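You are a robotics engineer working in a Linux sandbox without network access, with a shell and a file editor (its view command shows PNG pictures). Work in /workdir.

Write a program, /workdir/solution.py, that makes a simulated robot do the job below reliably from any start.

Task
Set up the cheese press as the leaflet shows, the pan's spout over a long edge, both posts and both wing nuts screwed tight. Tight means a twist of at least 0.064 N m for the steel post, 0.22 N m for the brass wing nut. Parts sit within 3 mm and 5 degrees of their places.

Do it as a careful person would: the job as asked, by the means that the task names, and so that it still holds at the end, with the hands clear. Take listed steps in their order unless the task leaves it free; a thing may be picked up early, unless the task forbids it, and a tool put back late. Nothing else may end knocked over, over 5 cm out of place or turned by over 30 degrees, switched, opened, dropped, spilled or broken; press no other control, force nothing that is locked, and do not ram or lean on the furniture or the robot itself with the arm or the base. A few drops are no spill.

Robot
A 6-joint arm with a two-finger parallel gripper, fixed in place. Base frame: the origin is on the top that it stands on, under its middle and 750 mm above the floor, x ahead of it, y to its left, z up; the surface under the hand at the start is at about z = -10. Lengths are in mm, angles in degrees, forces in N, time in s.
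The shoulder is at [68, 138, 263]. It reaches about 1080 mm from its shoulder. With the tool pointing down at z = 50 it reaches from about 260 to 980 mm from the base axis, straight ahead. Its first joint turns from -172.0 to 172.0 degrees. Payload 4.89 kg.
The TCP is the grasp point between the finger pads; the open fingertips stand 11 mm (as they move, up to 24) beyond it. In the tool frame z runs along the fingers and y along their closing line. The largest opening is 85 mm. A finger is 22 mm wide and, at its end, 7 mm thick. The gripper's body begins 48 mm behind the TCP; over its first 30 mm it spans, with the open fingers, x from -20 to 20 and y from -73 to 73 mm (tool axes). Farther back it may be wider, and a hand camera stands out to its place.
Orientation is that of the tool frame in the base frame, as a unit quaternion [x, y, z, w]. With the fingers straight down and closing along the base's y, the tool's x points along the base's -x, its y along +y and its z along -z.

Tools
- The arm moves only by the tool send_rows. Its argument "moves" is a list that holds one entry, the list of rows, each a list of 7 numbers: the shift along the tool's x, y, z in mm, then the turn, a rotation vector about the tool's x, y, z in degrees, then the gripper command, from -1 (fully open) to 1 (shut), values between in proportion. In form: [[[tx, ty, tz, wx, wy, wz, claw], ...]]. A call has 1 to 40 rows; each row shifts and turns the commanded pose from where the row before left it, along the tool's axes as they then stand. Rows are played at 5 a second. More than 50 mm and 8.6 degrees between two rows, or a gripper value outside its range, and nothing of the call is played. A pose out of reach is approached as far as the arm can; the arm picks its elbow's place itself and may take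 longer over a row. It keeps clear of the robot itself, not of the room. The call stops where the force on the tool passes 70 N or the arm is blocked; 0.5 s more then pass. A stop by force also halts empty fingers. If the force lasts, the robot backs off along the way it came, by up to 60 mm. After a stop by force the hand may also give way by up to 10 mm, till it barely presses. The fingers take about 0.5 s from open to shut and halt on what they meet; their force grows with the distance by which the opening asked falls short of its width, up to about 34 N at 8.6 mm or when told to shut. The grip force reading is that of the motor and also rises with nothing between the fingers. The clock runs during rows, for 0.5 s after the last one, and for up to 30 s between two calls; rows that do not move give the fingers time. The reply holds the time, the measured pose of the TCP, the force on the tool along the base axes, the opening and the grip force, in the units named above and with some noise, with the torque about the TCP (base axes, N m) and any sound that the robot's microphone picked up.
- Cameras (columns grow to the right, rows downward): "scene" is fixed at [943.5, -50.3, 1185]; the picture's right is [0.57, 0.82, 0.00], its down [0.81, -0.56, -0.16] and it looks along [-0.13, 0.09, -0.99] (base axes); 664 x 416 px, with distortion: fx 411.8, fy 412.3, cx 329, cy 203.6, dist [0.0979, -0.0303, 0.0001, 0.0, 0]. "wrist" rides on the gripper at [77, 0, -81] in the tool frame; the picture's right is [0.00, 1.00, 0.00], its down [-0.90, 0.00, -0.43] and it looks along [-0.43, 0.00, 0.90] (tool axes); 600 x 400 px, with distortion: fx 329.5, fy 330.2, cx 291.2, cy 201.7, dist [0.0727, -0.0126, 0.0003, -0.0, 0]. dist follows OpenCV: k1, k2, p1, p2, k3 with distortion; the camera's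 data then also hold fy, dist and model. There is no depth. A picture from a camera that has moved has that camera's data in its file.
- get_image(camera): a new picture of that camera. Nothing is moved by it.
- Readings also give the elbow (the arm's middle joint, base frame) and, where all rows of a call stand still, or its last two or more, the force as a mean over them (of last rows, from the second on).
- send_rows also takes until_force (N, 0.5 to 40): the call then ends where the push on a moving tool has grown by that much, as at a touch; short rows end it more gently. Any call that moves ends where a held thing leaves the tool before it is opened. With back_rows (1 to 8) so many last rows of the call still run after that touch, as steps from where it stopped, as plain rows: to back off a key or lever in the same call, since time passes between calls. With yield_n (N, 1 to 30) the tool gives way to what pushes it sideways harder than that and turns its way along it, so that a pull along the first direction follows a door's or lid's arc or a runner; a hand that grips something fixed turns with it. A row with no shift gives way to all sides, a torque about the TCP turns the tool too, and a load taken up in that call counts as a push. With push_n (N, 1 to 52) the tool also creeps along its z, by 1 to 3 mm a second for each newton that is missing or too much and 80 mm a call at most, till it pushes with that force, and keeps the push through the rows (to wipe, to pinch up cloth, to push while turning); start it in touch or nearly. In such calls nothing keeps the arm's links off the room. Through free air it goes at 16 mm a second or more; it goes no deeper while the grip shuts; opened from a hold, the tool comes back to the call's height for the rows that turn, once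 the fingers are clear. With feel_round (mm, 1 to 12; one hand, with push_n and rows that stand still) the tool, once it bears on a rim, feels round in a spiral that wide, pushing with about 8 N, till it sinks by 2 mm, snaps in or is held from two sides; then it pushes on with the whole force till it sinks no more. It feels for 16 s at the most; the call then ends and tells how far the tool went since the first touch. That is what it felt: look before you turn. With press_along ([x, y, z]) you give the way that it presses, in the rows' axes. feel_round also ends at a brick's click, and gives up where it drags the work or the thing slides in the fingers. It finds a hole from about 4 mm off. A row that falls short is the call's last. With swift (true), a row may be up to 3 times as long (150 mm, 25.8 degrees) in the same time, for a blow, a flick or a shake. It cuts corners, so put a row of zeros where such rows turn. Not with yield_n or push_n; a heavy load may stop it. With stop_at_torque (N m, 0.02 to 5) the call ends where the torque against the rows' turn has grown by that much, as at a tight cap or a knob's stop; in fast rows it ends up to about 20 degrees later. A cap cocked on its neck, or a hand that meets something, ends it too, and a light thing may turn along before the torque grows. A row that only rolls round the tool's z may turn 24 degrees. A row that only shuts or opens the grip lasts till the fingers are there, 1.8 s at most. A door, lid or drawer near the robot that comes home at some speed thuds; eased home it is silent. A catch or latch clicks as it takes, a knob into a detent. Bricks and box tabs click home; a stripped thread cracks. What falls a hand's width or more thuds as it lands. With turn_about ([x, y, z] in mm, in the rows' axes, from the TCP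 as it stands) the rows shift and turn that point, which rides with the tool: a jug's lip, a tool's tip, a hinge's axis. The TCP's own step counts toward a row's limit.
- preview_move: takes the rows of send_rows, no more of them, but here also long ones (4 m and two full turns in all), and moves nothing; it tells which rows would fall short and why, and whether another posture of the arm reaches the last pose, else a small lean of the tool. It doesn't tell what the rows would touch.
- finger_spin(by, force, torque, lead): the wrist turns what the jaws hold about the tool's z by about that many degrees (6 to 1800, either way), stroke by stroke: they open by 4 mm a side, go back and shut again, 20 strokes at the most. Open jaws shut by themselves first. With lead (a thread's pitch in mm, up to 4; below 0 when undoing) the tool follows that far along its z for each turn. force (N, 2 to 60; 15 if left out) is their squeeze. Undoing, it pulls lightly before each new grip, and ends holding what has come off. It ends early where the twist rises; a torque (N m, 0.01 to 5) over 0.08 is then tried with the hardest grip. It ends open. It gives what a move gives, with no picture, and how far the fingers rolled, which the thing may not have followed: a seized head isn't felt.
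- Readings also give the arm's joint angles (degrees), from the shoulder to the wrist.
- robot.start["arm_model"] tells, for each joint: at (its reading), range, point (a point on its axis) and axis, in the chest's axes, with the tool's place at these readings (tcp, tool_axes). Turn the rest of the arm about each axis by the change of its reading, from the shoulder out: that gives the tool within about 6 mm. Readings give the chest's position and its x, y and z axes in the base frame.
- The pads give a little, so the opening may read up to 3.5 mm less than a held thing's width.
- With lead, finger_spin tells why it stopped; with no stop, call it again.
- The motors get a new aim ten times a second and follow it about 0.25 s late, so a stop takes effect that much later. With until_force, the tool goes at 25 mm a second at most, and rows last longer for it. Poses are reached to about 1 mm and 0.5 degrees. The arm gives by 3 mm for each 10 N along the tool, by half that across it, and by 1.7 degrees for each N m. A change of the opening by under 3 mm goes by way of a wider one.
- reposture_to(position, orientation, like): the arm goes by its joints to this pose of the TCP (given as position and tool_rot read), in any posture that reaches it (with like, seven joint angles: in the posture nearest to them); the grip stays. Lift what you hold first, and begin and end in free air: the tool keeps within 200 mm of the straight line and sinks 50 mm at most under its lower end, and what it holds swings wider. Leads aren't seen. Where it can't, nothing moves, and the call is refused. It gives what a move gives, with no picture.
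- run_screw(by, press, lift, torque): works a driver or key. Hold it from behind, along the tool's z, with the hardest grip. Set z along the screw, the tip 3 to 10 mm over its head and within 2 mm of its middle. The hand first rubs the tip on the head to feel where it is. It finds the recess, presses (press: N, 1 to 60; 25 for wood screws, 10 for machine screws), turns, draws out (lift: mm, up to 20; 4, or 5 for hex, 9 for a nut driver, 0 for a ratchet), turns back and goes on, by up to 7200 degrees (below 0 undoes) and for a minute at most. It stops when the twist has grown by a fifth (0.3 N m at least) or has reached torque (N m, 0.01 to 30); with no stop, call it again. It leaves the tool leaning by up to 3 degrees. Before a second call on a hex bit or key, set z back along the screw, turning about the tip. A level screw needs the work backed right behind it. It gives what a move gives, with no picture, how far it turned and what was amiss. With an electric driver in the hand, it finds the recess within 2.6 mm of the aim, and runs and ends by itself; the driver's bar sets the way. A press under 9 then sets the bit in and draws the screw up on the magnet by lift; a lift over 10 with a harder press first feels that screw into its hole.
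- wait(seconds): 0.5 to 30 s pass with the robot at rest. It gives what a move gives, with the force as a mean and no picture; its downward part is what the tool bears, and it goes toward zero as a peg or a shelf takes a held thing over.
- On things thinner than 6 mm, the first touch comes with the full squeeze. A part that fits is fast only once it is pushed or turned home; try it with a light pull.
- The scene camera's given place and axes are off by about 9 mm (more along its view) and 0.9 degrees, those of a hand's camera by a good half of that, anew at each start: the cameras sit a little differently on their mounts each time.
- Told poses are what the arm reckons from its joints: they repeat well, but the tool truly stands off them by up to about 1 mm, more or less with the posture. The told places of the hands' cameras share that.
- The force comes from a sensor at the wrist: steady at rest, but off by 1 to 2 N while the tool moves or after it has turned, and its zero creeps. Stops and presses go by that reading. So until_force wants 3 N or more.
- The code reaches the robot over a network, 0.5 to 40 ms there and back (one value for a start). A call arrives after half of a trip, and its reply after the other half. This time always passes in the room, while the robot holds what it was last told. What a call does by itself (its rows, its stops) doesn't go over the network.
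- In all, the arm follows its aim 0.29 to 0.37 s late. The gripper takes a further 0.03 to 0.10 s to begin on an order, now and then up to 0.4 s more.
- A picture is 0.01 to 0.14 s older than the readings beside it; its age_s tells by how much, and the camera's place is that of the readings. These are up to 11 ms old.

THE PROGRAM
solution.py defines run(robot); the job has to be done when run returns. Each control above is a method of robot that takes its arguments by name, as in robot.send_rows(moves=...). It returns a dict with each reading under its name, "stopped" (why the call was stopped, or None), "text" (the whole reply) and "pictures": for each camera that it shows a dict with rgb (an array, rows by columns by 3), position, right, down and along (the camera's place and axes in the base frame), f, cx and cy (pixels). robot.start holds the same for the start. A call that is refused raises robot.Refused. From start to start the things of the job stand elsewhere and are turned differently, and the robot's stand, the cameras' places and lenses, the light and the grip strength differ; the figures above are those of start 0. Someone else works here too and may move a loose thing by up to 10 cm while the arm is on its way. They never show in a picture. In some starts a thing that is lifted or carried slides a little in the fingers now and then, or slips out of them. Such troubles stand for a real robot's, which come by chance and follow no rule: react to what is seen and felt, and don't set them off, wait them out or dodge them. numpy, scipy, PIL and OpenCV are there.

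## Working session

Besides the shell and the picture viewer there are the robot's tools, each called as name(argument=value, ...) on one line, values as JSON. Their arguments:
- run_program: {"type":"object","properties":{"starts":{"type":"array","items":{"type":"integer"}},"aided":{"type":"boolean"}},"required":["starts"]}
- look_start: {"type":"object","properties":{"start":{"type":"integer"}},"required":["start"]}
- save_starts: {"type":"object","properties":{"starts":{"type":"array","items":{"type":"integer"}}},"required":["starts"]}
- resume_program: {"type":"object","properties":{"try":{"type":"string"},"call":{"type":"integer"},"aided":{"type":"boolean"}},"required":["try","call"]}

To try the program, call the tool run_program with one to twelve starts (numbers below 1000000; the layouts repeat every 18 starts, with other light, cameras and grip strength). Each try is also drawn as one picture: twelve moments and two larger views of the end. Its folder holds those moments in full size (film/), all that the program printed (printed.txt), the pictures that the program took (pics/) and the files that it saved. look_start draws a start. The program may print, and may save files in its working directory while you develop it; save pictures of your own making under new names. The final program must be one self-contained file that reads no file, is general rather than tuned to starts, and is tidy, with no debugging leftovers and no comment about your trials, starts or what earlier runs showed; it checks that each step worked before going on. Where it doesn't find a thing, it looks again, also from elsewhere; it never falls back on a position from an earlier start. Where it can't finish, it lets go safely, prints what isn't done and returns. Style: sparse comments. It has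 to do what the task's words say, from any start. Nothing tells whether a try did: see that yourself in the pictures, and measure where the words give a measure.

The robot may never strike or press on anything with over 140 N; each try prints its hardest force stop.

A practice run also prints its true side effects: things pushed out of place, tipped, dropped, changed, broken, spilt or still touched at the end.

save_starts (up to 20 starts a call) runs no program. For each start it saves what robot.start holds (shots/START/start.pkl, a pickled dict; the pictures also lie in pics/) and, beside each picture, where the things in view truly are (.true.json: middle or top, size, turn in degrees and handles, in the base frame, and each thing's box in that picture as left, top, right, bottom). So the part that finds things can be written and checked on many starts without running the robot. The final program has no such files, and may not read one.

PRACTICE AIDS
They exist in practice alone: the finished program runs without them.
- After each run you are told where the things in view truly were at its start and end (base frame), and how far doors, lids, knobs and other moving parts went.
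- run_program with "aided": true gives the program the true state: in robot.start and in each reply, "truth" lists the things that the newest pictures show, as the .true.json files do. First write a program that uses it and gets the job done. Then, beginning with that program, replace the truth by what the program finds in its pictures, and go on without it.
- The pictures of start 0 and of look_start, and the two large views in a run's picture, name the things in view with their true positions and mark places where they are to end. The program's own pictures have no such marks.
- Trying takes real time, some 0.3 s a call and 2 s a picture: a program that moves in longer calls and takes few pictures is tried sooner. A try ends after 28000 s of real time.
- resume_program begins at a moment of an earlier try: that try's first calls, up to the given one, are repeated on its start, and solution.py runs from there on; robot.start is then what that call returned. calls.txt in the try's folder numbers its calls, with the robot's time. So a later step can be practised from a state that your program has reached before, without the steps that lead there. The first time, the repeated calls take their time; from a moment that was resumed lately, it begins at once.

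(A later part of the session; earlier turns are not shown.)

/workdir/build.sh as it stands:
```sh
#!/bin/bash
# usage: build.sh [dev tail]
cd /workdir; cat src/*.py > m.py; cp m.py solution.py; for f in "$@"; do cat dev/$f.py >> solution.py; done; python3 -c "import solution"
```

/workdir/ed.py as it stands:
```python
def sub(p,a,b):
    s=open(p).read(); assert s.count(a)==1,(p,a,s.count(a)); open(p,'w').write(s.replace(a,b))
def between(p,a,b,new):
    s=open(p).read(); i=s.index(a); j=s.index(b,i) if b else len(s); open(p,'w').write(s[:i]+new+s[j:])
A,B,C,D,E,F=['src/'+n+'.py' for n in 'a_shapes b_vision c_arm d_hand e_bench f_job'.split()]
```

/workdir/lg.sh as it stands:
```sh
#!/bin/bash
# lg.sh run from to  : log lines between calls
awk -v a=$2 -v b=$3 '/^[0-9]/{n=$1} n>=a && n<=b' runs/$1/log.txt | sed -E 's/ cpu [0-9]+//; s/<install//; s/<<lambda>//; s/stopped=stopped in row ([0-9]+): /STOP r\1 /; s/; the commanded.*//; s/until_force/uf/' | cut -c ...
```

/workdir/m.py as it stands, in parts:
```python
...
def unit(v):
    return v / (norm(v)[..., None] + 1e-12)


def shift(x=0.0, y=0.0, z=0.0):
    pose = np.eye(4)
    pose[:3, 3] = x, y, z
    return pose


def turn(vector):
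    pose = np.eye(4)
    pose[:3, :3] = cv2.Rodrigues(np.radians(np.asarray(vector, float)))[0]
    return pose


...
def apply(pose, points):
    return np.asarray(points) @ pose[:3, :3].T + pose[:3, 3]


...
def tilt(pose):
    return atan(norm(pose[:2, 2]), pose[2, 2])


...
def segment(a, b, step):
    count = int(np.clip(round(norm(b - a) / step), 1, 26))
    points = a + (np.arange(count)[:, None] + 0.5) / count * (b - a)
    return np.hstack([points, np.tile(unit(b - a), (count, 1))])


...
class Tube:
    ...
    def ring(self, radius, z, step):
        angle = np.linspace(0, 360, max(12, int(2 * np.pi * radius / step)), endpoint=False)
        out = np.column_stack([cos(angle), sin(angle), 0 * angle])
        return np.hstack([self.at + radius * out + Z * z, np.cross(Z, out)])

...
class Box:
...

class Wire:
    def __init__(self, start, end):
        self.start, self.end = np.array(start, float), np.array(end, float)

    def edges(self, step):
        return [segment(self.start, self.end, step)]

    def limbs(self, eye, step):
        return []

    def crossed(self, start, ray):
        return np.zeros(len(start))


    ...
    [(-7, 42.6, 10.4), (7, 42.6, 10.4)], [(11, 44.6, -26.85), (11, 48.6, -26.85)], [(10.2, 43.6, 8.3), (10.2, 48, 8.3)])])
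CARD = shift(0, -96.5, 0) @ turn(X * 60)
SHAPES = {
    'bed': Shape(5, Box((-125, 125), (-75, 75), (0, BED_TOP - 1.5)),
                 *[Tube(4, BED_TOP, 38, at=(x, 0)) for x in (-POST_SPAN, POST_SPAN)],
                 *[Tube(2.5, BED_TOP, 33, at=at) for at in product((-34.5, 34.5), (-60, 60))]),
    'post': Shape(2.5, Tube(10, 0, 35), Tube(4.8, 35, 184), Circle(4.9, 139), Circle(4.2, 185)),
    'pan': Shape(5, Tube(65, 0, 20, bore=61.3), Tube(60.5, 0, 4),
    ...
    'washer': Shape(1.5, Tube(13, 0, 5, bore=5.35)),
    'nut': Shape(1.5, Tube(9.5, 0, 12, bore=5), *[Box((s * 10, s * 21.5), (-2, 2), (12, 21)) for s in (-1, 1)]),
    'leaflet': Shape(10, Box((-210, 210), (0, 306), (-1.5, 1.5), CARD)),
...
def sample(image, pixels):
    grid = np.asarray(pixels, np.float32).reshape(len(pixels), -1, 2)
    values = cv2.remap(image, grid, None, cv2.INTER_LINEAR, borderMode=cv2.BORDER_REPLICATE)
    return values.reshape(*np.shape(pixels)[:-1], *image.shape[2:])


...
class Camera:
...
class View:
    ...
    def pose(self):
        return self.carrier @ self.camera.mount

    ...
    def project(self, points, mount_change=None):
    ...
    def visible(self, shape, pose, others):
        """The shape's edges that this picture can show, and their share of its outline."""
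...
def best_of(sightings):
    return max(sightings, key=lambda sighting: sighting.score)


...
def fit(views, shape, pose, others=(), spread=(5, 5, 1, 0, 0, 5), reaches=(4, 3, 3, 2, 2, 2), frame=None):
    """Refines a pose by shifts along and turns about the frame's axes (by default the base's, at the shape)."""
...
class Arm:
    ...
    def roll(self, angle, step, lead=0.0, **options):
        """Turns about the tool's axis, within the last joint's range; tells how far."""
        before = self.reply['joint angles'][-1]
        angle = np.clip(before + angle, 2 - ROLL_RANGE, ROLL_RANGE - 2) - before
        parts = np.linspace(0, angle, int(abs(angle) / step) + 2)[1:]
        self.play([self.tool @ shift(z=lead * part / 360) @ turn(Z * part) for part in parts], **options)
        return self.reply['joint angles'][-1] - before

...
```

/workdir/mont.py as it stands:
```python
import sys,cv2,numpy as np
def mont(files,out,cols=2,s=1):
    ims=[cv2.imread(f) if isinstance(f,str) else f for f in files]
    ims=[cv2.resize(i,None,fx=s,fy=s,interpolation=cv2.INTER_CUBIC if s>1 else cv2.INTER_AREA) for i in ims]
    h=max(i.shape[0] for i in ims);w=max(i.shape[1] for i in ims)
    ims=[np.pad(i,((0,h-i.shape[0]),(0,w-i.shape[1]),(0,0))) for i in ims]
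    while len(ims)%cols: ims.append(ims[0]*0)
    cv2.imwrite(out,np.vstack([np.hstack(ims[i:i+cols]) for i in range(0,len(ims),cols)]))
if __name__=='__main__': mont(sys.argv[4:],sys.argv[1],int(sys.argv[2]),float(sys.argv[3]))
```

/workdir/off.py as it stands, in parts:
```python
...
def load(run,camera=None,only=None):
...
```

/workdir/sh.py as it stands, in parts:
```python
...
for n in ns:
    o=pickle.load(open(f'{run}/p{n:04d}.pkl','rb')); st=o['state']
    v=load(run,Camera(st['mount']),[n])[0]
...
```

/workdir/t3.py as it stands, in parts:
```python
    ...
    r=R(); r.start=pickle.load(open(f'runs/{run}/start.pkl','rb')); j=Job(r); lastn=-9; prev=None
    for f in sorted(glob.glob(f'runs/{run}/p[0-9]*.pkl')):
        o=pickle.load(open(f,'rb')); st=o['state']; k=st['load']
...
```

run_program(starts=[36,37,38,39,40,41,43,44,45,48], aided=true)

```text
start 36: the program ran to its end; ended at 568 s after 263 calls; force stops 0; side effects: none; picture: runs/016_start36/film.png
truly, at the start (base frame, mm): marble press bed middle [710.0, -44.0, 9.0], turned 95.0 degrees; drip pan middle [821.0, -488.0, 8.0], turned 95.0 degrees; cheese mold middle [813.0, -258.0, 33.0], turned 95.0 degrees; follower disc middle [716.0, -349.0, 15.0], turned 95.0 degrees; pusher block middle [848.0, -363.0, 21.0], turned 95.0 degrees; maple press bar middle [868.0, 230.0, 14.0], turned 90.0 degrees; coil spring middle [745.0, 130.0, 14.0], turned 90.0 degrees; coil spring middle [745.0, 185.0, 14.0], turned 90.0 degrees; walnut yoke middle [804.0, 230.0, 12.0], turned 90.0 degrees; brass washer middle [866.0, 393.0, 8.0], turned 90.0 degrees; brass washer middle [806.0, 393.0, 8.0], turned 90.0 degrees; steel post middle [678.0, 310.0, 91.0], turned 90.0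 degrees; brass wing nut middle [745.0, 255.0, 9.0], turned 90.0 degrees; steel post middle [678.0, 390.0, 91.0], turned 90.0 degrees; brass wing nut middle [745.0, 340.0, 9.0], turned 90.0 degrees; gingham napkin middle [291.0, 347.0, 10.0], its own corners [[385.0, 295.0, -9.0], [348.0, 393.0, -9.0], [285.0, 472.0, -9.0], [173.0, 292.0, -8.0]], 23% lying open
truly, at the end (base frame, mm): marble press bed middle [710.0, -44.0, 9.0], turned 95.0 degrees; drip pan middle [721.0, -43.0, 25.0], turned 95.0 degrees; cheese mold middle [783.0, -207.0, 42.0], turned 95.0 degrees; follower disc middle [711.0, -43.0, 36.0], turned 89.0 degrees; pusher block middle [741.0, -128.0, 44.0], turned 94.0 degrees; maple press bar middle [867.0, 230.0, 14.0], turned 90.0 degrees; coil spring middle [745.0, 129.0, 14.0], turned 90.0 degrees; coil spring middle [702.0, 52.0, 31.0], turned 90.0 degrees; walnut yoke middle [804.0, 230.0, 12.0], turned 89.0 degrees; brass washer middle [863.0, 392.0, 8.0], turned 80.0 degrees; brass washer middle [805.0, 392.0, 8.0], turned 77.0 degrees; steel post middle [678.0, 310.0, 91.0], turned 88.0 degrees; brass wing nut middle [745.0, 255.0, 9.0], turned 90.0 degrees; steel post middle [701.0, 275.0, 6.0], turned -23.0 degrees; brass wing nut middle [754.0, 337.0, 9.0], turned 80.0 degrees; press parts board middle [773.0, 265.0, 0.0], turned 90.0 degrees
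[263] Not done: post, post, pan, mold, follower, pusher, bar, spring, spring, yoke, washer, washer, nut, nut, tightening the nuts cpu 90

start 37: the program ran to its end; ended at 606 s after 253 calls; force stops 0; side effects: none; picture: runs/016_start37/film.png
truly, at the start (base frame, mm): marble press bed middle [622.0, 94.0, 19.0], turned 42.0 degrees; drip pan middle [348.0, -269.0, 18.0], turned 45.0 degrees; cheese mold middle [522.0, -117.0, 43.0], turned 45.0 degrees; follower disc middle [389.0, -100.0, 25.0], turned 45.0 degrees; pusher block middle [462.0, -211.0, 31.0], turned 45.0 degrees; maple press bar middle [918.0, 185.0, 24.0], turned 45.0 degrees; coil spring middle [760.0, 201.0, 24.0], turned 45.0 degrees; coil spring middle [799.0, 240.0, 24.0], turned 45.0 degrees; walnut yoke middle [873.0, 230.0, 22.0], turned 45.0 degrees; brass washer middle [1032.0, 302.0, 18.0], turned 45.0 degrees; brass washer middle [989.0, 344.0, 18.0], turned 45.0 degrees; steel post middle [840.0, 376.0, 101.0], turned 45.0 degrees; brass wing nut middle [849.0, 290.0, 19.0], turned 45.0 degrees; steel post middle [897.0, 433.0, 101.0], turned 45.0 degrees; brass wing nut middle [909.0, 350.0, 19.0], turned 45.0 degrees; cheese press leaflet middle [329.0, 294.0, 133.0], turned 59.0 degrees
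truly, at the end (base frame, mm): marble press bed middle [622.0, 94.0, 19.0], turned 42.0 degrees; drip pan middle [449.0, -9.0, 18.0], turned 34.0 degrees; cheese mold middle [523.0, -114.0, 43.0], turned 44.0 degrees; follower disc middle [390.0, -99.0, 25.0], turned 45.0 degrees; pusher block middle [465.0, -206.0, 31.0], turned 44.0 degrees; maple press bar middle [916.0, 186.0, 24.0], turned 45.0 degrees; coil spring middle [761.0, 201.0, 24.0], turned 46.0 degrees; coil spring middle [802.0, 241.0, 24.0], turned 45.0 degrees; walnut yoke middle [872.0, 231.0, 22.0], turned 45.0 degrees; brass washer middle [1033.0, 300.0, 18.0], turned 43.0 degrees; brass washer middle [988.0, 342.0, 18.0], turned 28.0 degrees; steel post middle [840.0, 376.0, 101.0], turned 45.0 degrees; brass wing nut middle [793.0, 276.0, 17.0], turned -86.0 degrees; steel post middle [897.0, 433.0, 101.0], turned 45.0 degrees; brass wing nut middle [909.0, 350.0, 19.0], turned 45.0 degrees; press parts board middle [875.0, 277.0, 10.0], turned 45.0 degrees
[253] Not done: post, post, pan, mold, follower, pusher, bar, spring, spring, yoke, washer, washer, nut, nut, tightening the nuts cpu 140

start 38: the program ran to its end; ended at 532 s after 248 calls; force stops 0; side effects: none; picture: runs/016_start38/film.png
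truly, at the start (base frame, mm): marble press bed middle [735.0, -50.0, 9.0], turned 90.0 degrees; drip pan middle [802.0, -496.0, 8.0], turned 93.0 degrees; cheese mold middle [803.0, -266.0, 33.0], turned 93.0 degrees; follower disc middle [702.0, -354.0, 15.0], turned 93.0 degrees; pusher block middle [834.0, -372.0, 21.0], turned 93.0 degrees; maple press bar middle [868.0, 230.0, 14.0], turned 90.0 degrees; coil spring middle [745.0, 130.0, 14.0], turned 90.0 degrees; coil spring middle [745.0, 185.0, 14.0], turned 90.0 degrees; walnut yoke middle [804.0, 230.0, 12.0], turned 90.0 degrees; brass washer middle [866.0, 393.0, 8.0], turned 90.0 degrees; brass washer middle [806.0, 393.0, 8.0], turned 90.0 degrees; steel post middle [678.0, 310.0, 91.0], turned 90.0 degrees; brass wing nut middle [745.0, 255.0, 9.0], turned 90.0 degrees; steel post middle [678.0, 390.0, 91.0], turned 90.0 degrees; brass wing nut middle [745.0, 340.0, 9.0], turned 90.0 degrees; curd board middle [760.0, -391.0, -6.0], turned 93.0 degrees
truly, at the end (base frame, mm): marble press bed middle [735.0, -50.0, 9.0], turned 90.0 degrees; drip pan middle [797.0, -469.0, 8.0], turned 93.0 degrees; cheese mold middle [737.0, -71.0, 50.0], turned 94.0 degrees; follower disc middle [737.0, -70.0, 74.0], turned 88.0 degrees; pusher block middle [833.0, -373.0, 21.0], turned 93.0 degrees; maple press bar middle [751.0, -234.0, 17.0], turned 74.0 degrees; coil spring middle [743.0, 128.0, 14.0], turned 90.0 degrees; coil spring middle [777.0, 159.0, 14.0], turned 104.0 degrees; walnut yoke middle [805.0, 230.0, 12.0], turned 91.0 degrees; brass washer middle [865.0, 393.0, 8.0], turned 86.0 degrees; brass washer middle [806.0, 393.0, 8.0], turned 85.0 degrees; steel post middle [689.0, 231.0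, 91.0], turned 89.0 degrees; brass wing nut middle [735.0, 46.0, 26.0], turned 90.0 degrees; steel post middle [781.0, 111.0, 4.0], turned -130.0 degrees; brass wing nut middle [741.0, -102.0, 82.0], turned 72.0 degrees; press parts board middle [773.0, 265.0, 0.0], turned 90.0 degrees
[248] Not done: post, post, pan, mold, follower, pusher, bar, spring, spring, yoke, washer, washer, nut, nut, tightening the nuts cpu 86

start 39: the program ran to its end; ended at 483 s after 229 calls; force stops 0; side effects: none; picture: runs/016_start39/film.png
truly, at the start (base frame, mm): marble press bed middle [733.0, -39.0, 9.0], turned 88.0 degrees; drip pan middle [815.0, -486.0, 8.0], turned 99.0 degrees; cheese mold middle [793.0, -256.0, 33.0], turned 99.0 degrees; follower disc middle [702.0, -354.0, 15.0], turned 99.0 degrees; pusher block middle [834.0, -359.0, 21.0], turned 99.0 degrees; maple press bar middle [868.0, 230.0, 14.0], turned 90.0 degrees; coil spring middle [745.0, 130.0, 14.0], turned 90.0 degrees; coil spring middle [745.0, 185.0, 14.0], turned 90.0 degrees; walnut yoke middle [804.0, 230.0, 12.0], turned 90.0 degrees; brass washer middle [866.0, 393.0, 8.0], turned 90.0 degrees; brass washer middle [806.0, 393.0, 8.0], turned 90.0 degrees; steel post middle [678.0, 310.0, 91.0], turned 90.0 degrees; brass wing nut middle [745.0, 255.0, 9.0], turned 90.0 degrees; steel post middle [678.0, 390.0, 91.0], turned 90.0 degrees; brass wing nut middle [745.0, 340.0, 9.0], turned 90.0 degrees; cheese press leaflet middle [408.0, -147.0, 123.0], turned 105.0 degrees
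truly, at the end (base frame, mm): marble press bed middle [733.0, -39.0, 9.0], turned 88.0 degrees; drip pan middle [814.0, -486.0, 8.0], turned 99.0 degrees; cheese mold middle [765.0, -185.0, 46.0], turned 93.0 degrees; follower disc middle [702.0, -354.0, 15.0], turned 97.0 degrees; pusher block middle [831.0, -365.0, 21.0], turned 100.0 degrees; maple press bar middle [867.0, 230.0, 14.0], turned 90.0 degrees; coil spring middle [745.0, 132.0, 14.0], turned 90.0 degrees; coil spring middle [754.0, 41.0, 25.0], turned 46.0 degrees; walnut yoke middle [806.0, 229.0, 12.0], turned 90.0 degrees; brass washer middle [848.0, 385.0, 1.0], turned 73.0 degrees; brass washer middle [751.0, 6.0, 18.0], turned 75.0 degrees; steel post middle [678.0, 311.0, 91.0], turned 90.0 degrees; brass wing nut middle [717.0, 129.0, 7.0], turned 133.0 degrees; steel post middle [678.0, 390.0, 91.0], turned 90.0 degrees; brass wing nut middle [745.0, 340.0, 9.0], turned 90.0 degrees; press parts board middle [773.0, 265.0, 0.0], turned 90.0 degrees
[229] Not done: post, post, pan, mold, follower, pusher, bar, spring, spring, yoke, washer, washer, nut, nut, tightening the nuts cpu 81

start 40: the program ran to its end; ended at 562 s after 257 calls; force stops 0; side effects: press yoke on the floor; press bar was dropped, not set down; press yoke was dropped, not set down; press follower was dropped, not set down; picture: runs/016_start40/film.png
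truly, at the start (base frame, mm): marble press bed middle [746.0, -48.0, 9.0], turned 91.0 degrees; drip pan middle [796.0, -501.0, 8.0], turned 83.0 degrees; cheese mold middle [839.0, -274.0, 33.0], turned 83.0 degrees; follower disc middle [724.0, -342.0, 15.0], turned 83.0 degrees; pusher block middle [850.0, -385.0, 21.0], turned 83.0 degrees; maple press bar middle [868.0, 230.0, 14.0], turned 90.0 degrees; coil spring middle [745.0, 130.0, 14.0], turned 90.0 degrees; coil spring middle [745.0, 185.0, 14.0], turned 90.0 degrees; walnut yoke middle [804.0, 230.0, 12.0], turned 90.0 degrees; brass washer middle [866.0, 393.0, 8.0], turned 90.0 degrees; brass washer middle [806.0, 393.0, 8.0], turned 90.0 degrees; steel post middle [678.0, 310.0, 91.0], turned 90.0 degrees; brass wing nut middle [745.0, 255.0, 9.0], turned 90.0 degrees; steel post middle [678.0, 390.0, 91.0], turned 90.0 degrees; brass wing nut middle [745.0, 340.0, 9.0], turned 90.0 degrees; cheese press leaflet middle [358.0, 1.0, 123.0], turned 79.0 degrees
truly, at the end (base frame, mm): marble press bed middle [746.0, -48.0, 9.0], turned 91.0 degrees; drip pan middle [716.0, -247.0, 8.0], turned 71.0 degrees; cheese mold middle [839.0, -277.0, 33.0], turned 82.0 degrees; follower disc middle [747.0, -49.0, 32.0], turned 86.0 degrees; pusher block middle [746.0, -49.0, 48.0], turned 86.0 degrees; maple press bar middle [841.0, 10.0, 19.0], turned 150.0 degrees; coil spring middle [745.0, 130.0, 14.0], turned 90.0 degrees; coil spring middle [745.0, 186.0, 14.0], turned 89.0 degrees; walnut yoke middle [1036.0, 58.0, -738.0], turned -59.0 degrees; brass washer middle [865.0, 393.0, 8.0], turned 86.0 degrees; brass washer middle [806.0, 393.0, 8.0], turned 85.0 degrees; steel post middle [439.0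, 366.0, -2.0], turned -53.0 degrees; brass wing nut middle [744.0, 255.0, 9.0], turned 90.0 degrees; steel post middle [707.0, 236.0, 91.0], turned 90.0 degrees; brass wing nut middle [741.0, 361.0, 7.0], turned -104.0 degrees; press parts board middle [773.0, 265.0, 0.0], turned 90.0 degrees
[257] Not done: post, post, pan, mold, follower, pusher, bar, spring, spring, yoke, washer, washer, nut, nut, tightening the nuts cpu 86

start 41: the program ran to its end; ended at 153 s after 38 calls; force stops 0; side effects: none; picture: runs/016_start41/film.png
truly, at the start (base frame, mm): marble press bed middle [719.0, -43.0, 9.0], turned 87.0 degrees; drip pan middle [802.0, -499.0, 8.0], turned 94.0 degrees; cheese mold middle [801.0, -268.0, 33.0], turned 94.0 degrees; follower disc middle [702.0, -357.0, 15.0], turned 94.0 degrees; pusher block middle [833.0, -375.0, 21.0], turned 94.0 degrees; maple press bar middle [868.0, 230.0, 14.0], turned 90.0 degrees; coil spring middle [745.0, 130.0, 14.0], turned 90.0 degrees; coil spring middle [745.0, 185.0, 14.0], turned 90.0 degrees; walnut yoke middle [804.0, 230.0, 12.0], turned 90.0 degrees; brass washer middle [866.0, 393.0, 8.0], turned 90.0 degrees; brass washer middle [806.0, 393.0, 8.0], turned 90.0 degrees; steel post middle [678.0, 310.0, 91.0], turned 90.0 degrees; brass wing nut middle [745.0, 255.0, 9.0], turned 90.0 degrees; steel post middle [678.0, 390.0, 91.0], turned 90.0 degrees; brass wing nut middle [745.0, 340.0, 9.0], turned 90.0 degrees; gingham napkin middle [291.0, 347.0, 10.0], its own corners [[385.0, 295.0, -9.0], [348.0, 393.0, -9.0], [285.0, 472.0, -9.0], [173.0, 292.0, -8.0]], 23% lying open
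truly, at the end (base frame, mm): marble press bed middle [719.0, -43.0, 9.0], turned 87.0 degrees; drip pan middle [802.0, -499.0, 8.0], turned 94.0 degrees; cheese mold middle [801.0, -268.0, 33.0], turned 94.0 degrees; follower disc middle [702.0, -357.0, 15.0], turned 94.0 degrees; pusher block middle [833.0, -375.0, 21.0], turned 94.0 degrees; maple press bar middle [868.0, 230.0, 14.0], turned 90.0 degrees; coil spring middle [745.0, 130.0, 14.0], turned 90.0 degrees; coil spring middle [745.0, 185.0, 14.0], turned 90.0 degrees; walnut yoke middle [804.0, 230.0, 12.0], turned 90.0 degrees; brass washer middle [866.0, 393.0, 8.0], turned 90.0 degrees; brass washer middle [806.0, 393.0, 8.0], turned 90.0 degrees; steel post middle [678.0, 310.0, 91.0], turned 90.0 degrees; brass wing nut middle [745.0, 255.0, 9.0], turned 90.0 degrees; steel post middle [678.0, 390.0, 91.0], turned 90.0 degrees; brass wing nut middle [745.0, 340.0, 9.0], turned 90.0 degrees; cheese press leaflet middle [413.0, -170.0, 123.0], turned 104.0 degrees
[38] Traceback (most recent call last):
  File "solution.py", line 1610, in run
    job.assemble()
    ~~~~~~~~~~~~^^
  File "solution.py", line 1656, in _assemble
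    self.rib_heading = heading(self.loose('bar')[0].pose)
                               ~~~~~~~~~~~~~~~~~^^^
IndexError: list index out of range

[38] Not done: post, post, pan, mold, follower, pusher, bar, spring, spring, yoke, washer, washer, nut, nut, tightening the nuts cpu 67

start 43: the program ran to its end; ended at 474 s after 211 calls; force stops 0; side effects: none; picture: runs/016_start43/film.png
truly, at the start (base frame, mm): marble press bed middle [631.0, 83.0, 19.0], turned 46.0 degrees; drip pan middle [337.0, -269.0, 18.0], turned 39.0 degrees; cheese mold middle [523.0, -133.0, 43.0], turned 39.0 degrees; follower disc middle [393.0, -104.0, 25.0], turned 39.0 degrees; pusher block middle [455.0, -221.0, 31.0], turned 39.0 degrees; maple press bar middle [918.0, 185.0, 24.0], turned 45.0 degrees; coil spring middle [760.0, 202.0, 24.0], turned 45.0 degrees; coil spring middle [799.0, 240.0, 24.0], turned 45.0 degrees; walnut yoke middle [873.0, 231.0, 22.0], turned 45.0 degrees; brass washer middle [1032.0, 302.0, 18.0], turned 45.0 degrees; brass washer middle [989.0, 344.0, 18.0], turned 45.0 degrees; steel post middle [840.0, 376.0, 101.0], turned 45.0 degrees; brass wing nut middle [849.0, 290.0, 19.0], turned 45.0 degrees; steel post middle [897.0, 433.0, 101.0], turned 45.0 degrees; brass wing nut middle [909.0, 350.0, 19.0], turned 45.0 degrees; curd board middle [397.0, -172.0, 4.0], turned 39.0 degrees
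truly, at the end (base frame, mm): marble press bed middle [631.0, 83.0, 19.0], turned 46.0 degrees; drip pan middle [336.0, -269.0, 18.0], turned 40.0 degrees; cheese mold middle [524.0, -133.0, 43.0], turned 40.0 degrees; follower disc middle [393.0, -104.0, 25.0], turned 39.0 degrees; pusher block middle [-95.0, 227.0, 24.0], turned -38.0 degrees; maple press bar middle [724.0, 139.0, 33.0], turned 41.0 degrees; coil spring middle [755.0, 208.0, 24.0], turned 47.0 degrees; coil spring middle [799.0, 242.0, 24.0], turned 46.0 degrees; walnut yoke middle [873.0, 230.0, 22.0], turned 46.0 degrees; brass washer middle [1031.0, 302.0, 18.0], turned 35.0 degrees; brass washer middle [983.0, 339.0, 18.0], turned 29.0 degrees; steel post middle [725.0, 335.0, 13.0], turned 111.0 degrees; brass wing nut middle [842.0, 285.0, 19.0], turned 45.0 degrees; steel post middle [769.0, 258.0, 101.0], turned 45.0 degrees; brass wing nut middle [909.0, 350.0, 19.0], turned 45.0 degrees; press parts board middle [875.0, 277.0, 10.0], turned 45.0 degrees
[211] Not done: post, post, pan, mold, follower, pusher, bar, spring, spring, yoke, washer, washer, nut, nut, tightening the nuts cpu 82

start 44: the program ran to its end; ended at 555 s after 259 calls; force stops 0; side effects: none; picture: runs/016_start44/film.png
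truly, at the start (base frame, mm): marble press bed middle [649.0, 66.0, 19.0], turned 48.0 degrees; drip pan middle [370.0, -277.0, 18.0], turned 47.0 degrees; cheese mold middle [536.0, -118.0, 43.0], turned 47.0 degrees; follower disc middle [403.0, -107.0, 25.0], turned 47.0 degrees; pusher block middle [481.0, -214.0, 31.0], turned 47.0 degrees; maple press bar middle [918.0, 185.0, 24.0], turned 45.0 degrees; coil spring middle [760.0, 202.0, 24.0], turned 45.0 degrees; coil spring middle [799.0, 240.0, 24.0], turned 45.0 degrees; walnut yoke middle [873.0, 231.0, 22.0], turned 45.0 degrees; brass washer middle [1032.0, 302.0, 18.0], turned 45.0 degrees; brass washer middle [989.0, 344.0, 18.0], turned 45.0 degrees; steel post middle [840.0, 376.0, 101.0], turned 45.0 degrees; brass wing nut middle [849.0, 290.0, 19.0], turned 45.0 degrees; steel post middle [897.0, 433.0, 101.0], turned 45.0 degrees; brass wing nut middle [909.0, 350.0, 19.0], turned 45.0 degrees; cheese press leaflet middle [379.0, 367.0, 133.0], turned 52.0 degrees
truly, at the end (base frame, mm): marble press bed middle [649.0, 66.0, 19.0], turned 48.0 degrees; drip pan middle [429.0, -162.0, 48.0], turned 28.0 degrees; cheese mold middle [622.0, 18.0, 67.0], turned 48.0 degrees; follower disc middle [365.0, -100.0, 25.0], turned 44.0 degrees; pusher block middle [482.0, -217.0, 31.0], turned 47.0 degrees; maple press bar middle [917.0, 184.0, 24.0], turned 45.0 degrees; coil spring middle [712.0, 139.0, 41.0], turned 48.0 degrees; walnut yoke middle [687.0, 112.0, 31.0], turned 4.0 degrees; brass washer middle [1030.0, 302.0, 18.0], turned 35.0 degrees; brass washer middle [989.0, 345.0, 18.0], turned 36.0 degrees; steel post middle [841.0, 377.0, 101.0], turned 46.0 degrees; brass wing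 nut middle [625.0, -5.0, 84.0], turned 99.0 degrees; steel post middle [998.0, 428.0, 13.0], turned 92.0 degrees; brass wing nut middle [921.0, 328.0, 16.0], turned 44.0 degrees; press parts board middle [876.0, 278.0, 10.0], turned 45.0 degrees
[259] Not done: post, post, pan, mold, follower, pusher, bar, spring, spring, yoke, washer, washer, nut, nut, tightening the nuts cpu 83

start 45: the program ran to its end; ended at 629 s after 258 calls; force stops 0; side effects: none; picture: runs/016_start45/film.png
truly, at the start (base frame, mm): marble press bed middle [632.0, 79.0, 19.0], turned 47.0 degrees; drip pan middle [368.0, -280.0, 18.0], turned 44.0 degrees; cheese mold middle [543.0, -129.0, 43.0], turned 44.0 degrees; follower disc middle [411.0, -111.0, 25.0], turned 44.0 degrees; pusher block middle [482.0, -223.0, 31.0], turned 44.0 degrees; maple press bar middle [918.0, 185.0, 24.0], turned 45.0 degrees; coil spring middle [760.0, 202.0, 24.0], turned 45.0 degrees; coil spring middle [799.0, 240.0, 24.0], turned 45.0 degrees; walnut yoke middle [873.0, 231.0, 22.0], turned 45.0 degrees; brass washer middle [1032.0, 302.0, 18.0], turned 45.0 degrees; brass washer middle [989.0, 344.0, 18.0], turned 45.0 degrees; steel post middle [840.0, 376.0, 101.0], turned 45.0 degrees; brass wing nut middle [849.0, 290.0, 19.0], turned 45.0 degrees; steel post middle [897.0, 433.0, 101.0], turned 45.0 degrees; brass wing nut middle [909.0, 350.0, 19.0], turned 45.0 degrees; cheese press leaflet middle [351.0, 306.0, 133.0], turned 55.0 degrees
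truly, at the end (base frame, mm): marble press bed middle [632.0, 79.0, 19.0], turned 47.0 degrees; drip pan middle [381.0, -263.0, 18.0], turned 45.0 degrees; cheese mold middle [560.0, -74.0, 53.0], turned 43.0 degrees; follower disc middle [584.0, 41.0, 50.0], turned 43.0 degrees; pusher block middle [454.0, -173.0, 31.0], turned 44.0 degrees; maple press bar middle [841.0, 145.0, 22.0], turned 40.0 degrees; coil spring middle [760.0, 201.0, 24.0], turned 45.0 degrees; coil spring middle [799.0, 241.0, 24.0], turned 45.0 degrees; walnut yoke middle [875.0, 227.0, 22.0], turned 42.0 degrees; brass washer middle [1054.0, 276.0, 8.0], turned 70.0 degrees; brass washer middle [989.0, 344.0, 18.0], turned 43.0 degrees; steel post middle [643.0, 109.0, 118.0], turned 45.0 degrees; brass wing nut middle [849.0, 290.0, 19.0], turned 45.0 degrees; steel post middle [697.0, 148.0, 123.0], turned 46.0 degrees; brass wing nut middle [909.0, 350.0, 19.0], turned 45.0 degrees; press parts board middle [875.0, 277.0, 10.0], turned 45.0 degrees
[258] Not done: post, post, pan, mold, follower, pusher, bar, spring, spring, yoke, washer, washer, nut, nut, tightening the nuts cpu 152

start 48: the program ran to its end; ended at 625 s after 286 calls; force stops 0; side effects: none; picture: runs/016_start48/film.png
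truly, at the start (base frame, mm): marble press bed middle [611.0, 106.0, 19.0], turned 48.0 degrees; drip pan middle [366.0, -287.0, 18.0], turned 49.0 degrees; cheese mold middle [529.0, -123.0, 43.0], turned 49.0 degrees; follower disc middle [396.0, -115.0, 25.0], turned 49.0 degrees; pusher block middle [476.0, -221.0, 31.0], turned 49.0 degrees; maple press bar middle [918.0, 185.0, 24.0], turned 45.0 degrees; coil spring middle [760.0, 202.0, 24.0], turned 45.0 degrees; coil spring middle [799.0, 240.0, 24.0], turned 45.0 degrees; walnut yoke middle [873.0, 231.0, 22.0], turned 45.0 degrees; brass washer middle [1032.0, 302.0, 18.0], turned 45.0 degrees; brass washer middle [989.0, 344.0, 18.0], turned 45.0 degrees; steel post middle [840.0, 376.0, 101.0], turned 45.0 degrees; brass wing nut middle [849.0, 290.0, 19.0], turned 45.0 degrees; steel post middle [897.0, 433.0, 101.0], turned 45.0 degrees; brass wing nut middle [909.0, 350.0, 19.0], turned 45.0 degrees; curd board middle [410.0, -182.0, 4.0], turned 49.0 degrees
truly, at the end (base frame, mm): marble press bed middle [611.0, 106.0, 19.0], turned 48.0 degrees; drip pan middle [517.0, -16.0, 43.0], turned 50.0 degrees; cheese mold middle [610.0, 110.0, 60.0], turned 48.0 degrees; follower disc middle [395.0, -115.0, 25.0], turned 49.0 degrees; pusher block middle [474.0, -220.0, 31.0], turned 52.0 degrees; maple press bar middle [796.0, 32.0, 8.0], turned 16.0 degrees; coil spring middle [755.0, 203.0, 24.0], turned 45.0 degrees; coil spring middle [668.0, 214.0, 35.0], turned -119.0 degrees; walnut yoke middle [874.0, 229.0, 22.0], turned 44.0 degrees; brass washer middle [1031.0, 301.0, 18.0], turned 35.0 degrees; brass washer middle [996.0, 336.0, 15.0], turned 33.0 degrees; steel post middle [643.0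, -10.0, 24.0], turned -23.0 degrees; steel post middle [786.0, 303.0, 101.0], turned 47.0 degrees; brass wing nut middle [807.0, 71.0, 9.0], turned 1.0 degrees; press parts board middle [875.0, 277.0, 10.0], turned 45.0 degrees
[286] Not done: post, post, pan, mold, follower, pusher, bar, spring, spring, yoke, washer, washer, nut, nut, tightening the nuts cpu 86
```

```bash
cd /workdir; grep -H "DROP\|skip" runs/016_start*/log.txt | sed -E 's/runs.016_start//; s/.log.txt: +/ /; s/DROP //; s/ at \[.*//' > /tmp/d.txt; grep -c . /tmp/d.txt; grep -v "tilt 0 " /tmp/d.txt | sort -k2,2 -k6,6n | cut -c1-80; echo; grep "tilt 0 " /tmp/d.txt | awk '{printf "%s:%s/%s ", $2,$6,$8}' | tr ' ' '\n' | sort -t: -k1,1 -k2,2n | awk -F: '{if($1!=p)printf "\n%s ",$1; p=$1; printf "%s ",$2}'; echo; grep -v dev /tmp/d.txt | grep -v skip; ./lg.sh 016_start41 1 38 200 | grep '##\|!!'
```

```text
126
38 bar dev 135 from 237 moved 183 tilt 6 z 27.0
45 bar dev 121 from 239 moved 14 tilt 7 z 22.0
40 bar dev 135 from 240 moved 76 tilt 12 z 29.0
43 bar dev 86 from 240 moved 30 tilt 155 z 40.0
45 follower dev 95 from 129 moved 12 tilt 10 z 50.0
36 mold dev 97 from 107 moved 13 tilt 11 z 52.0
39 mold dev 46 from 107 moved 25 tilt 16 z 56.0
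44 mold dev 85 from 107 moved 17 tilt 9 z 67.0
45 mold dev 75 from 107 moved 18 tilt 12 z 53.0
44 nut dev 253 from 189 moved 27 tilt 127 z 16.0
48 nut dev 280 from 237 moved 170 tilt 90 z 9.0
44 nut dev 233 from 238 moved 39 tilt 135 z 84.0
37 nut dev 221 from 240 moved 54 tilt 90 z 17.0
38 nut dev 221 from 240 moved 9 tilt 35 z 92.0
39 nut dev 197 from 240 moved 23 tilt 90 z 17.0
40 nut dev 237 from 240 moved 71 tilt 90 z 17.0
48 nut dev 259 from 240 moved 17 tilt 90 z 76.0
40 pan dev 60 from 107 moved 28 tilt 30 z 55.0
44 pan dev 65 from 107 moved 37 tilt 32 z 62.0
48 pan dev 87 from 107 moved 27 tilt 23 z 44.0
37 pan dev 61 from 108 moved 59 tilt 32 z 56.0
48 post dev 53 from 65 moved 103 tilt 102 z 24.0
44 post dev 45 from 83 moved 99 tilt 95 z 13.0
36 post dev 56 from 107 moved 27 tilt 92 z 16.0
38 post dev 46 from 107 moved 130 tilt 95 z 14.0
43 post dev 205 from 107 moved 89 tilt 95 z 13.0
36 pusher dev 138 from 135 moved 15 tilt 20 z 54.0
43 pusher dev 72 from 135 moved 701 tilt 90 z 24.0
36 skip nut the fingers met something
36 skip nut the fingers met something
37 skip nut there is no way to grip it
38 skip spring it is not where it was
38 skip spring the fingers met something
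39 skip nut there is no way to grip it
43 skip nut there is no way to grip it
43 skip spring the fingers met something
43 skip spring the fingers met something
44 skip follower it is not where it was
44 skip pusher it is not where it was
45 skip nut there is no way to grip it
45 skip pusher it is not where it was
45 skip yoke the fingers met something
39 spring dev 109 from 238 moved 21 tilt 90 z 35.0
48 spring dev 170 from 239 moved 21 tilt 90 z 35.0
44 spring dev 150 from 240 moved 276 tilt 90 z 10.0
48 washer dev 218 from 52 moved 9 tilt 22 z 15.0
45 washer dev 198 from 191 moved 32 tilt 155 z 8.0
40 yoke dev 183 from 240 moved 276 tilt 180 z -728.0
44 yoke dev 170 from 240 moved 35 tilt 180 z 31.0


bar 142/2 143/0 215/1 232/1 239/132 
follower 23/0 30/1 35/0 83/0 128/0 128/0 128/1 
mold 30/2 30/2 100/3 107/4 107/6 
nut 30/0 62/1 239/2 240/0 
pan 35/11 37/10 62/10 107/11 107/9 
post 23/0 35/1 35/1 38/0 60/0 67/0 84/0 107/0 107/1 107/2 107/3 107/5 107/7 
pusher 30/0 86/6 127/1 133/3 135/2 
spring 30/1 35/1 38/1 63/0 63/0 63/1 113/2 232/0 239/0 239/0 240/1 
washer 30/0 37/0 37/0 37/1 42/0 43/0 68/0 69/0 69/1 117/0 118/2 166/2 166/7 240/0 240/1 240/10 
yoke 30/0 38/0 38/1 70/1 191/2 215/1 
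  ## slabs bed ['0.58/1.00', '0.34/1.00', '0.25/1.00'] [720.  -30.2 -16.9] 87.2 ERR [ 1.  12.8 -6.9] yaw 0.2 tilt 0
  ## slabs bed ['0.67/1.00', '0.24/1.00', '0.23/1.00'] [718.6 -41.9 -10.1] 87.3 ERR [-0.4  1.1 -0.1] yaw 0.3 tilt 0
  ## slabs leaflet ['0.56/0.96', '0.46/0.96', '0.36/1.00'] [ 412.5 -170.1  -11.9] 103.8 
  ## measure_bed [719.5 -42.8  -9.9] ERR [0.5 0.2 0.1] yaw 0.3 tilt 0 mount [-1.3 -3.8 -5.7]
  ## scan ['yoke [804.5 229.4   6.1] ERR [ 0.5 -0.6  0.1] yaw', 'washer [806.1 393.1   5.1] ERR [0.1 0.1 0.1] yaw -9', 'washer [866.3 393.2   5.1] ERR [0.3 0.2 0.1] yaw -9', 'nut [744.8 254.6  -1.9] E
  ## scan ['pan [ 791.3 -499.3   -1.9] ERR [0.7 0.5 0.1] yaw -1', 'mold [ 801.  -268.4   -1.9] ERR [-0.  -0.4  0.1] yaw', 'follower [ 701.8 -357.    -1.9] ERR [-0.2 -0.   0.1] yaw', 'pusher [ 832.7 -3
  ## scan ['post [678.1 309.4  -1.9] ERR [ 0.1 -0.6  0.1] yaw']
  ## scan []
  ## scan []
  ## scan []
  ## scan []
  ## scan []
  ## scan []
  ## scan []
  ## scan []
  ## scan []
  !! Traceback (most recent call last):
  !! Not done: post, post, pan, mold, follower, pusher, bar, spring, spring, yoke, washer, washer, nut, nut, tightening the nuts
```

```bash
cd /workdir && cat > t4.py <<'E'
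from off import *
run='runs/016_start41'
o=pickle.load(open(run+'/p0016.pkl','rb')) if os.path.exists(run+'/p0016.pkl') else None
fs=[int(f[-8:-4]) for f in sorted(glob.glob(run+'/p[0-9]*.pkl'))]; print(fs)
st=pickle.load(open(run+'/p%04d.pkl'%fs[-1],'rb'))['state']
for v in load(run,Camera(st['mount']),fs[8:]):
    for k,T in v.truth:
        if k in('bar','yoke'):
            s=fit([v],SHAPES[k],T,spread=(5,5,0,0,0,5)); s2=fit([v],SHAPES['bar' if k=='yoke' else 'yoke'],T,spread=(5,5,0,0,0,5)); print(v.n,k,round(s.score,2),round(s.seen,2),'other',round(s2.score,2),end=' | ')
    print()
# crops of tumbled things
import re
ims=[]
for run in sorted(glob.glob('runs/016_start*')):
    for l in open(run+'/log.txt'):
        m=re.match(r'  DROP (\w+) \w+ (\d+) .*tilt (\d+) .* at (\[.*\])',l)
        if m and 3<int(m[3])<177 and m[1] in('nut','spring','washer','post'):
            n=int(m[2])+2
            if not os.path.exists(f'{run}/p{n:04d}.pkl'): continue
            st=pickle.load(open(f'{run}/p{n:04d}.pkl','rb'))['state']
            v=load(run,Camera(st['mount']),[n])[0]; c=v.project(np.array([eval(m[4])]))[0]; r=130 if m[1]=='post' else 60
            im=cv2.resize(cv2.getRectSubPix(v.rgb[...,::-1].copy(),(2*r,2*r),tuple(map(float,c))),(240,240),interpolation=cv2.INTER_CUBIC)
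            cv2.putText(im,f'{run[-2:]} {n} {m[3]}',(4,18),0,.55,(255,0,0),2); ims.append(im)
mont(ims,'v/a.png',6,0.85)
E
python3 t4.py
```

```text
[2, 3, 5, 7, 10, 12, 14, 16, 18, 20, 22, 24, 26, 28, 30, 32, 34, 36, 38]
18 bar 0.0 0.0 other 0.0 | 18 yoke 0.0 0.0 other 0.0 | 
20 bar 0.7 0.65 other 0.55 | 20 yoke 0.58 0.8 other 0.42 | 
22 bar 0.0 0.0 other 0.0 | 22 yoke 0.0 0.0 other 0.0 | 
24 bar 0.79 0.65 other 0.48 | 24 yoke 0.57 0.94 other 0.41 | 
26 bar 0.0 0.0 other 0.0 | 26 yoke 0.0 0.0 other 0.0 | 
28 bar 0.0 0.0 other 0.0 | 28 yoke 0.0 0.0 other 0.0 | 
30 bar 0.63 0.48 other 0.32 | 30 yoke 0.48 0.52 other 0.32 | 
32 bar 0.72 0.29 other 0.49 | 32 yoke 0.58 0.2 other 0.4 | 
34 bar 0.0 0.0 other 0.0 | 34 yoke 0.0 0.0 other 0.0 | 
36 bar 0.0 0.0 other 0.0 | 36 yoke 0.39 0.13 other 0.47 | 
38 bar 0.0 0.0 other 0.0 | 38 yoke 0.0 0.0 other 0.0 | 
```

View /workdir/v/a.png

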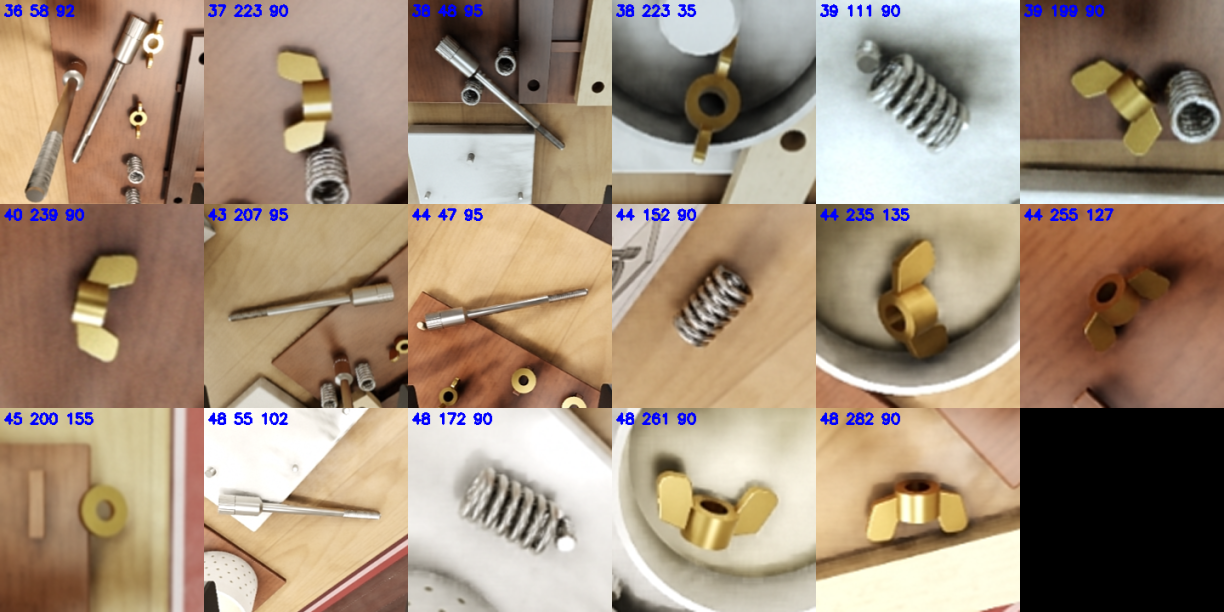

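```bash
cd /workdir && cp -r src src_016 && cat > e1.py <<'E'
from ed import *
sub(A,"class Wire:",'''class Plate:
    """A convex outline in the xz plane, with a thickness along y."""

    def __init__(self, outline, thickness):
        self.ring = np.insert(np.array(outline, float), 1, 0, axis=1)
        self.sides = list(zip(self.ring, np.roll(self.ring, 1, 0)))
        self.half = Y * thickness / 2
        normals = unit(np.cross(self.ring - np.roll(self.ring, 1, 0), Y))
        normals *= np.sign(normals[0] @ (self.ring[0] - self.ring.mean(0)))
        self.normals = np.vstack([normals, Y, -Y])
        self.reaches = np.append((normals * self.ring).sum(1), [thickness / 2] * 2)

    def edges(self, step):
        return [segment(a + face, b + face, step) for a, b in self.sides for face in (self.half, -self.half)]

    def limbs(self, eye, step):
        return []

    def skin(self, step):
        return np.vstack([self.ring + self.half, self.ring - self.half])

    def crossed(self, start, ray):
        pace = ray @ self.normals.T + 1e-9
        meets = (self.reaches - start @ self.normals.T) / pace
        return np.maximum(np.where(pace > 0, meets, 1).min(1).clip(0, 1) - np.where(pace < 0, meets, 0).max(1).clip(0, 1), 0)


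class Wire:''')
sub(A,"*[Box((s * 10, s * 21.5), (-2, 2), (12, 21)) for s in (-1, 1)]),","*[Plate(WING * [s, 1], 4) for s in (-1, 1)]),")
sub(A,"CARD = shift(","WING = np.array([(8.5, 2), (15, 3), (22.5, 12), (22, 20), (19, 22), (13, 21), (8.5, 12)])\nCARD = shift(")
E
python3 e1.py; ./build.sh log full; cat > drops.py <<'E'
from off import *
import re
def drops():
    for run in sorted(glob.glob('runs/016_start*')):
        for l in open(run+'/log.txt'):
            m=re.match(r'  DROP (\w+) \w+ (\d+) .*tilt (\d+) .* at (\[.*\]) yaw (.*)',l)
            if m:
                n=int(m[2]); st=pickle.load(open(f'{run}/p{n:04d}.pkl','rb'))['state']
                ns=[n]
                for k in range(n+1,n+12):
                    f=f'{run}/p{k:04d}.pkl'
                    if os.path.exists(f):
                        if pickle.load(open(f,'rb'))['stack'][:2]!=['look','_assemble'] or len(ns)==4: break
                        ns.append(k)
                yield dict(run=run,kind=m[1],n=n,ns=ns,tilt=int(m[3]),c=np.array(eval(m[4])),yaw=float(m[5]),st=st)
def crop(v,c,items,r=45,size=300):
    s=size/(2*r); p=v.project(np.array([c]))[0]
    M=np.array([[s,0,size/2-s*p[0]],[0,s,size/2-s*p[1]]])
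    im=cv2.warpAffine(v.rgb[...,::-1].copy(),M,(size,size),flags=cv2.INTER_CUBIC)
    for sh,P in items:
        e,_=v.visible(sh,P,())
        for q in (v.project(apply(P,e[:,:3]))*s+M[:,2] if len(e) else []): cv2.circle(im,(int(q[0]*16),int(q[1]*16)),14,(255,0,0),-1,cv2.LINE_AA,4)
    return im
if __name__=='__main__': pickle.dump(list(drops()),open('drops.pkl','wb'))
E
python3 drops.py; cat > t4.py <<'E'
from drops import *
ims=[]; sh=SHAPES['nut']; out=[]
for d in pickle.load(open('drops.pkl','rb')):
    if d['kind']=='nut' and d['tilt']>80 and len(d['ns'])==4:
        vs=load(d['run'],Camera(d['st']['mount']),d['ns'][1:])
        b=best_of(fit(vs,sh,shift(*d['c'])@turn(Z*y)@turn(X*d['tilt'])@shift(z=-11),(),(2,2,2,4,4,4),(6,5,4,3,3,2,2)) for y in range(0,360,15))
        print(d['run'],d['n'],d['tilt'],round(b.score,2),round(tilt(b.pose)),'roll',round(np.degrees(np.arcsin(b.pose[2,0]))),apply(b.pose,sh.middle)-d['c'])
        out.append((d,b.pose))
        if d['tilt']==90:
            v=max(vs,key=lambda v:abs(unit(v.eye-d['c'])@b.pose[:3,1])); s=np.sign((v.eye-d['c'])@b.pose[:3,1])
            xs,zs=np.meshgrid(np.arange(-27,27,.1),np.arange(27,-4,-.1))
            im=sample(v.rgb[...,::-1].copy(),v.project(apply(b.pose,np.dstack([xs,0*xs+2*s,zs])))).copy()
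            for k in(-1,1): cv2.polylines(im,[np.int32((WING*[k,-1]+[27,27])*10)],True,(255,0,0),1)
            ims.append(im)
mont(ims[:4],'v/a.png',2,1)
E
python3 t4.py
```

```text
runs/016_start37 221 90 0.44 90 roll 8 [-0.19  0.14 -0.27]
runs/016_start39 197 90 0.39 90 roll 10 [0.51 0.09 1.38]
runs/016_start40 237 90 0.4 88 roll -10 [0.06 0.17 0.45]
runs/016_start44 233 135 0.47 135 roll -2 [-0.34 -0.22 -0.4 ]
runs/016_start44 253 127 0.53 127 roll 0 [-0.19  0.19 -0.42]
runs/016_start48 259 90 0.45 90 roll 13 [-0.19 -0.18 -0.26]
runs/016_start48 280 90 0.5 90 roll -11 [-0.2  -0.61  0.42]
```

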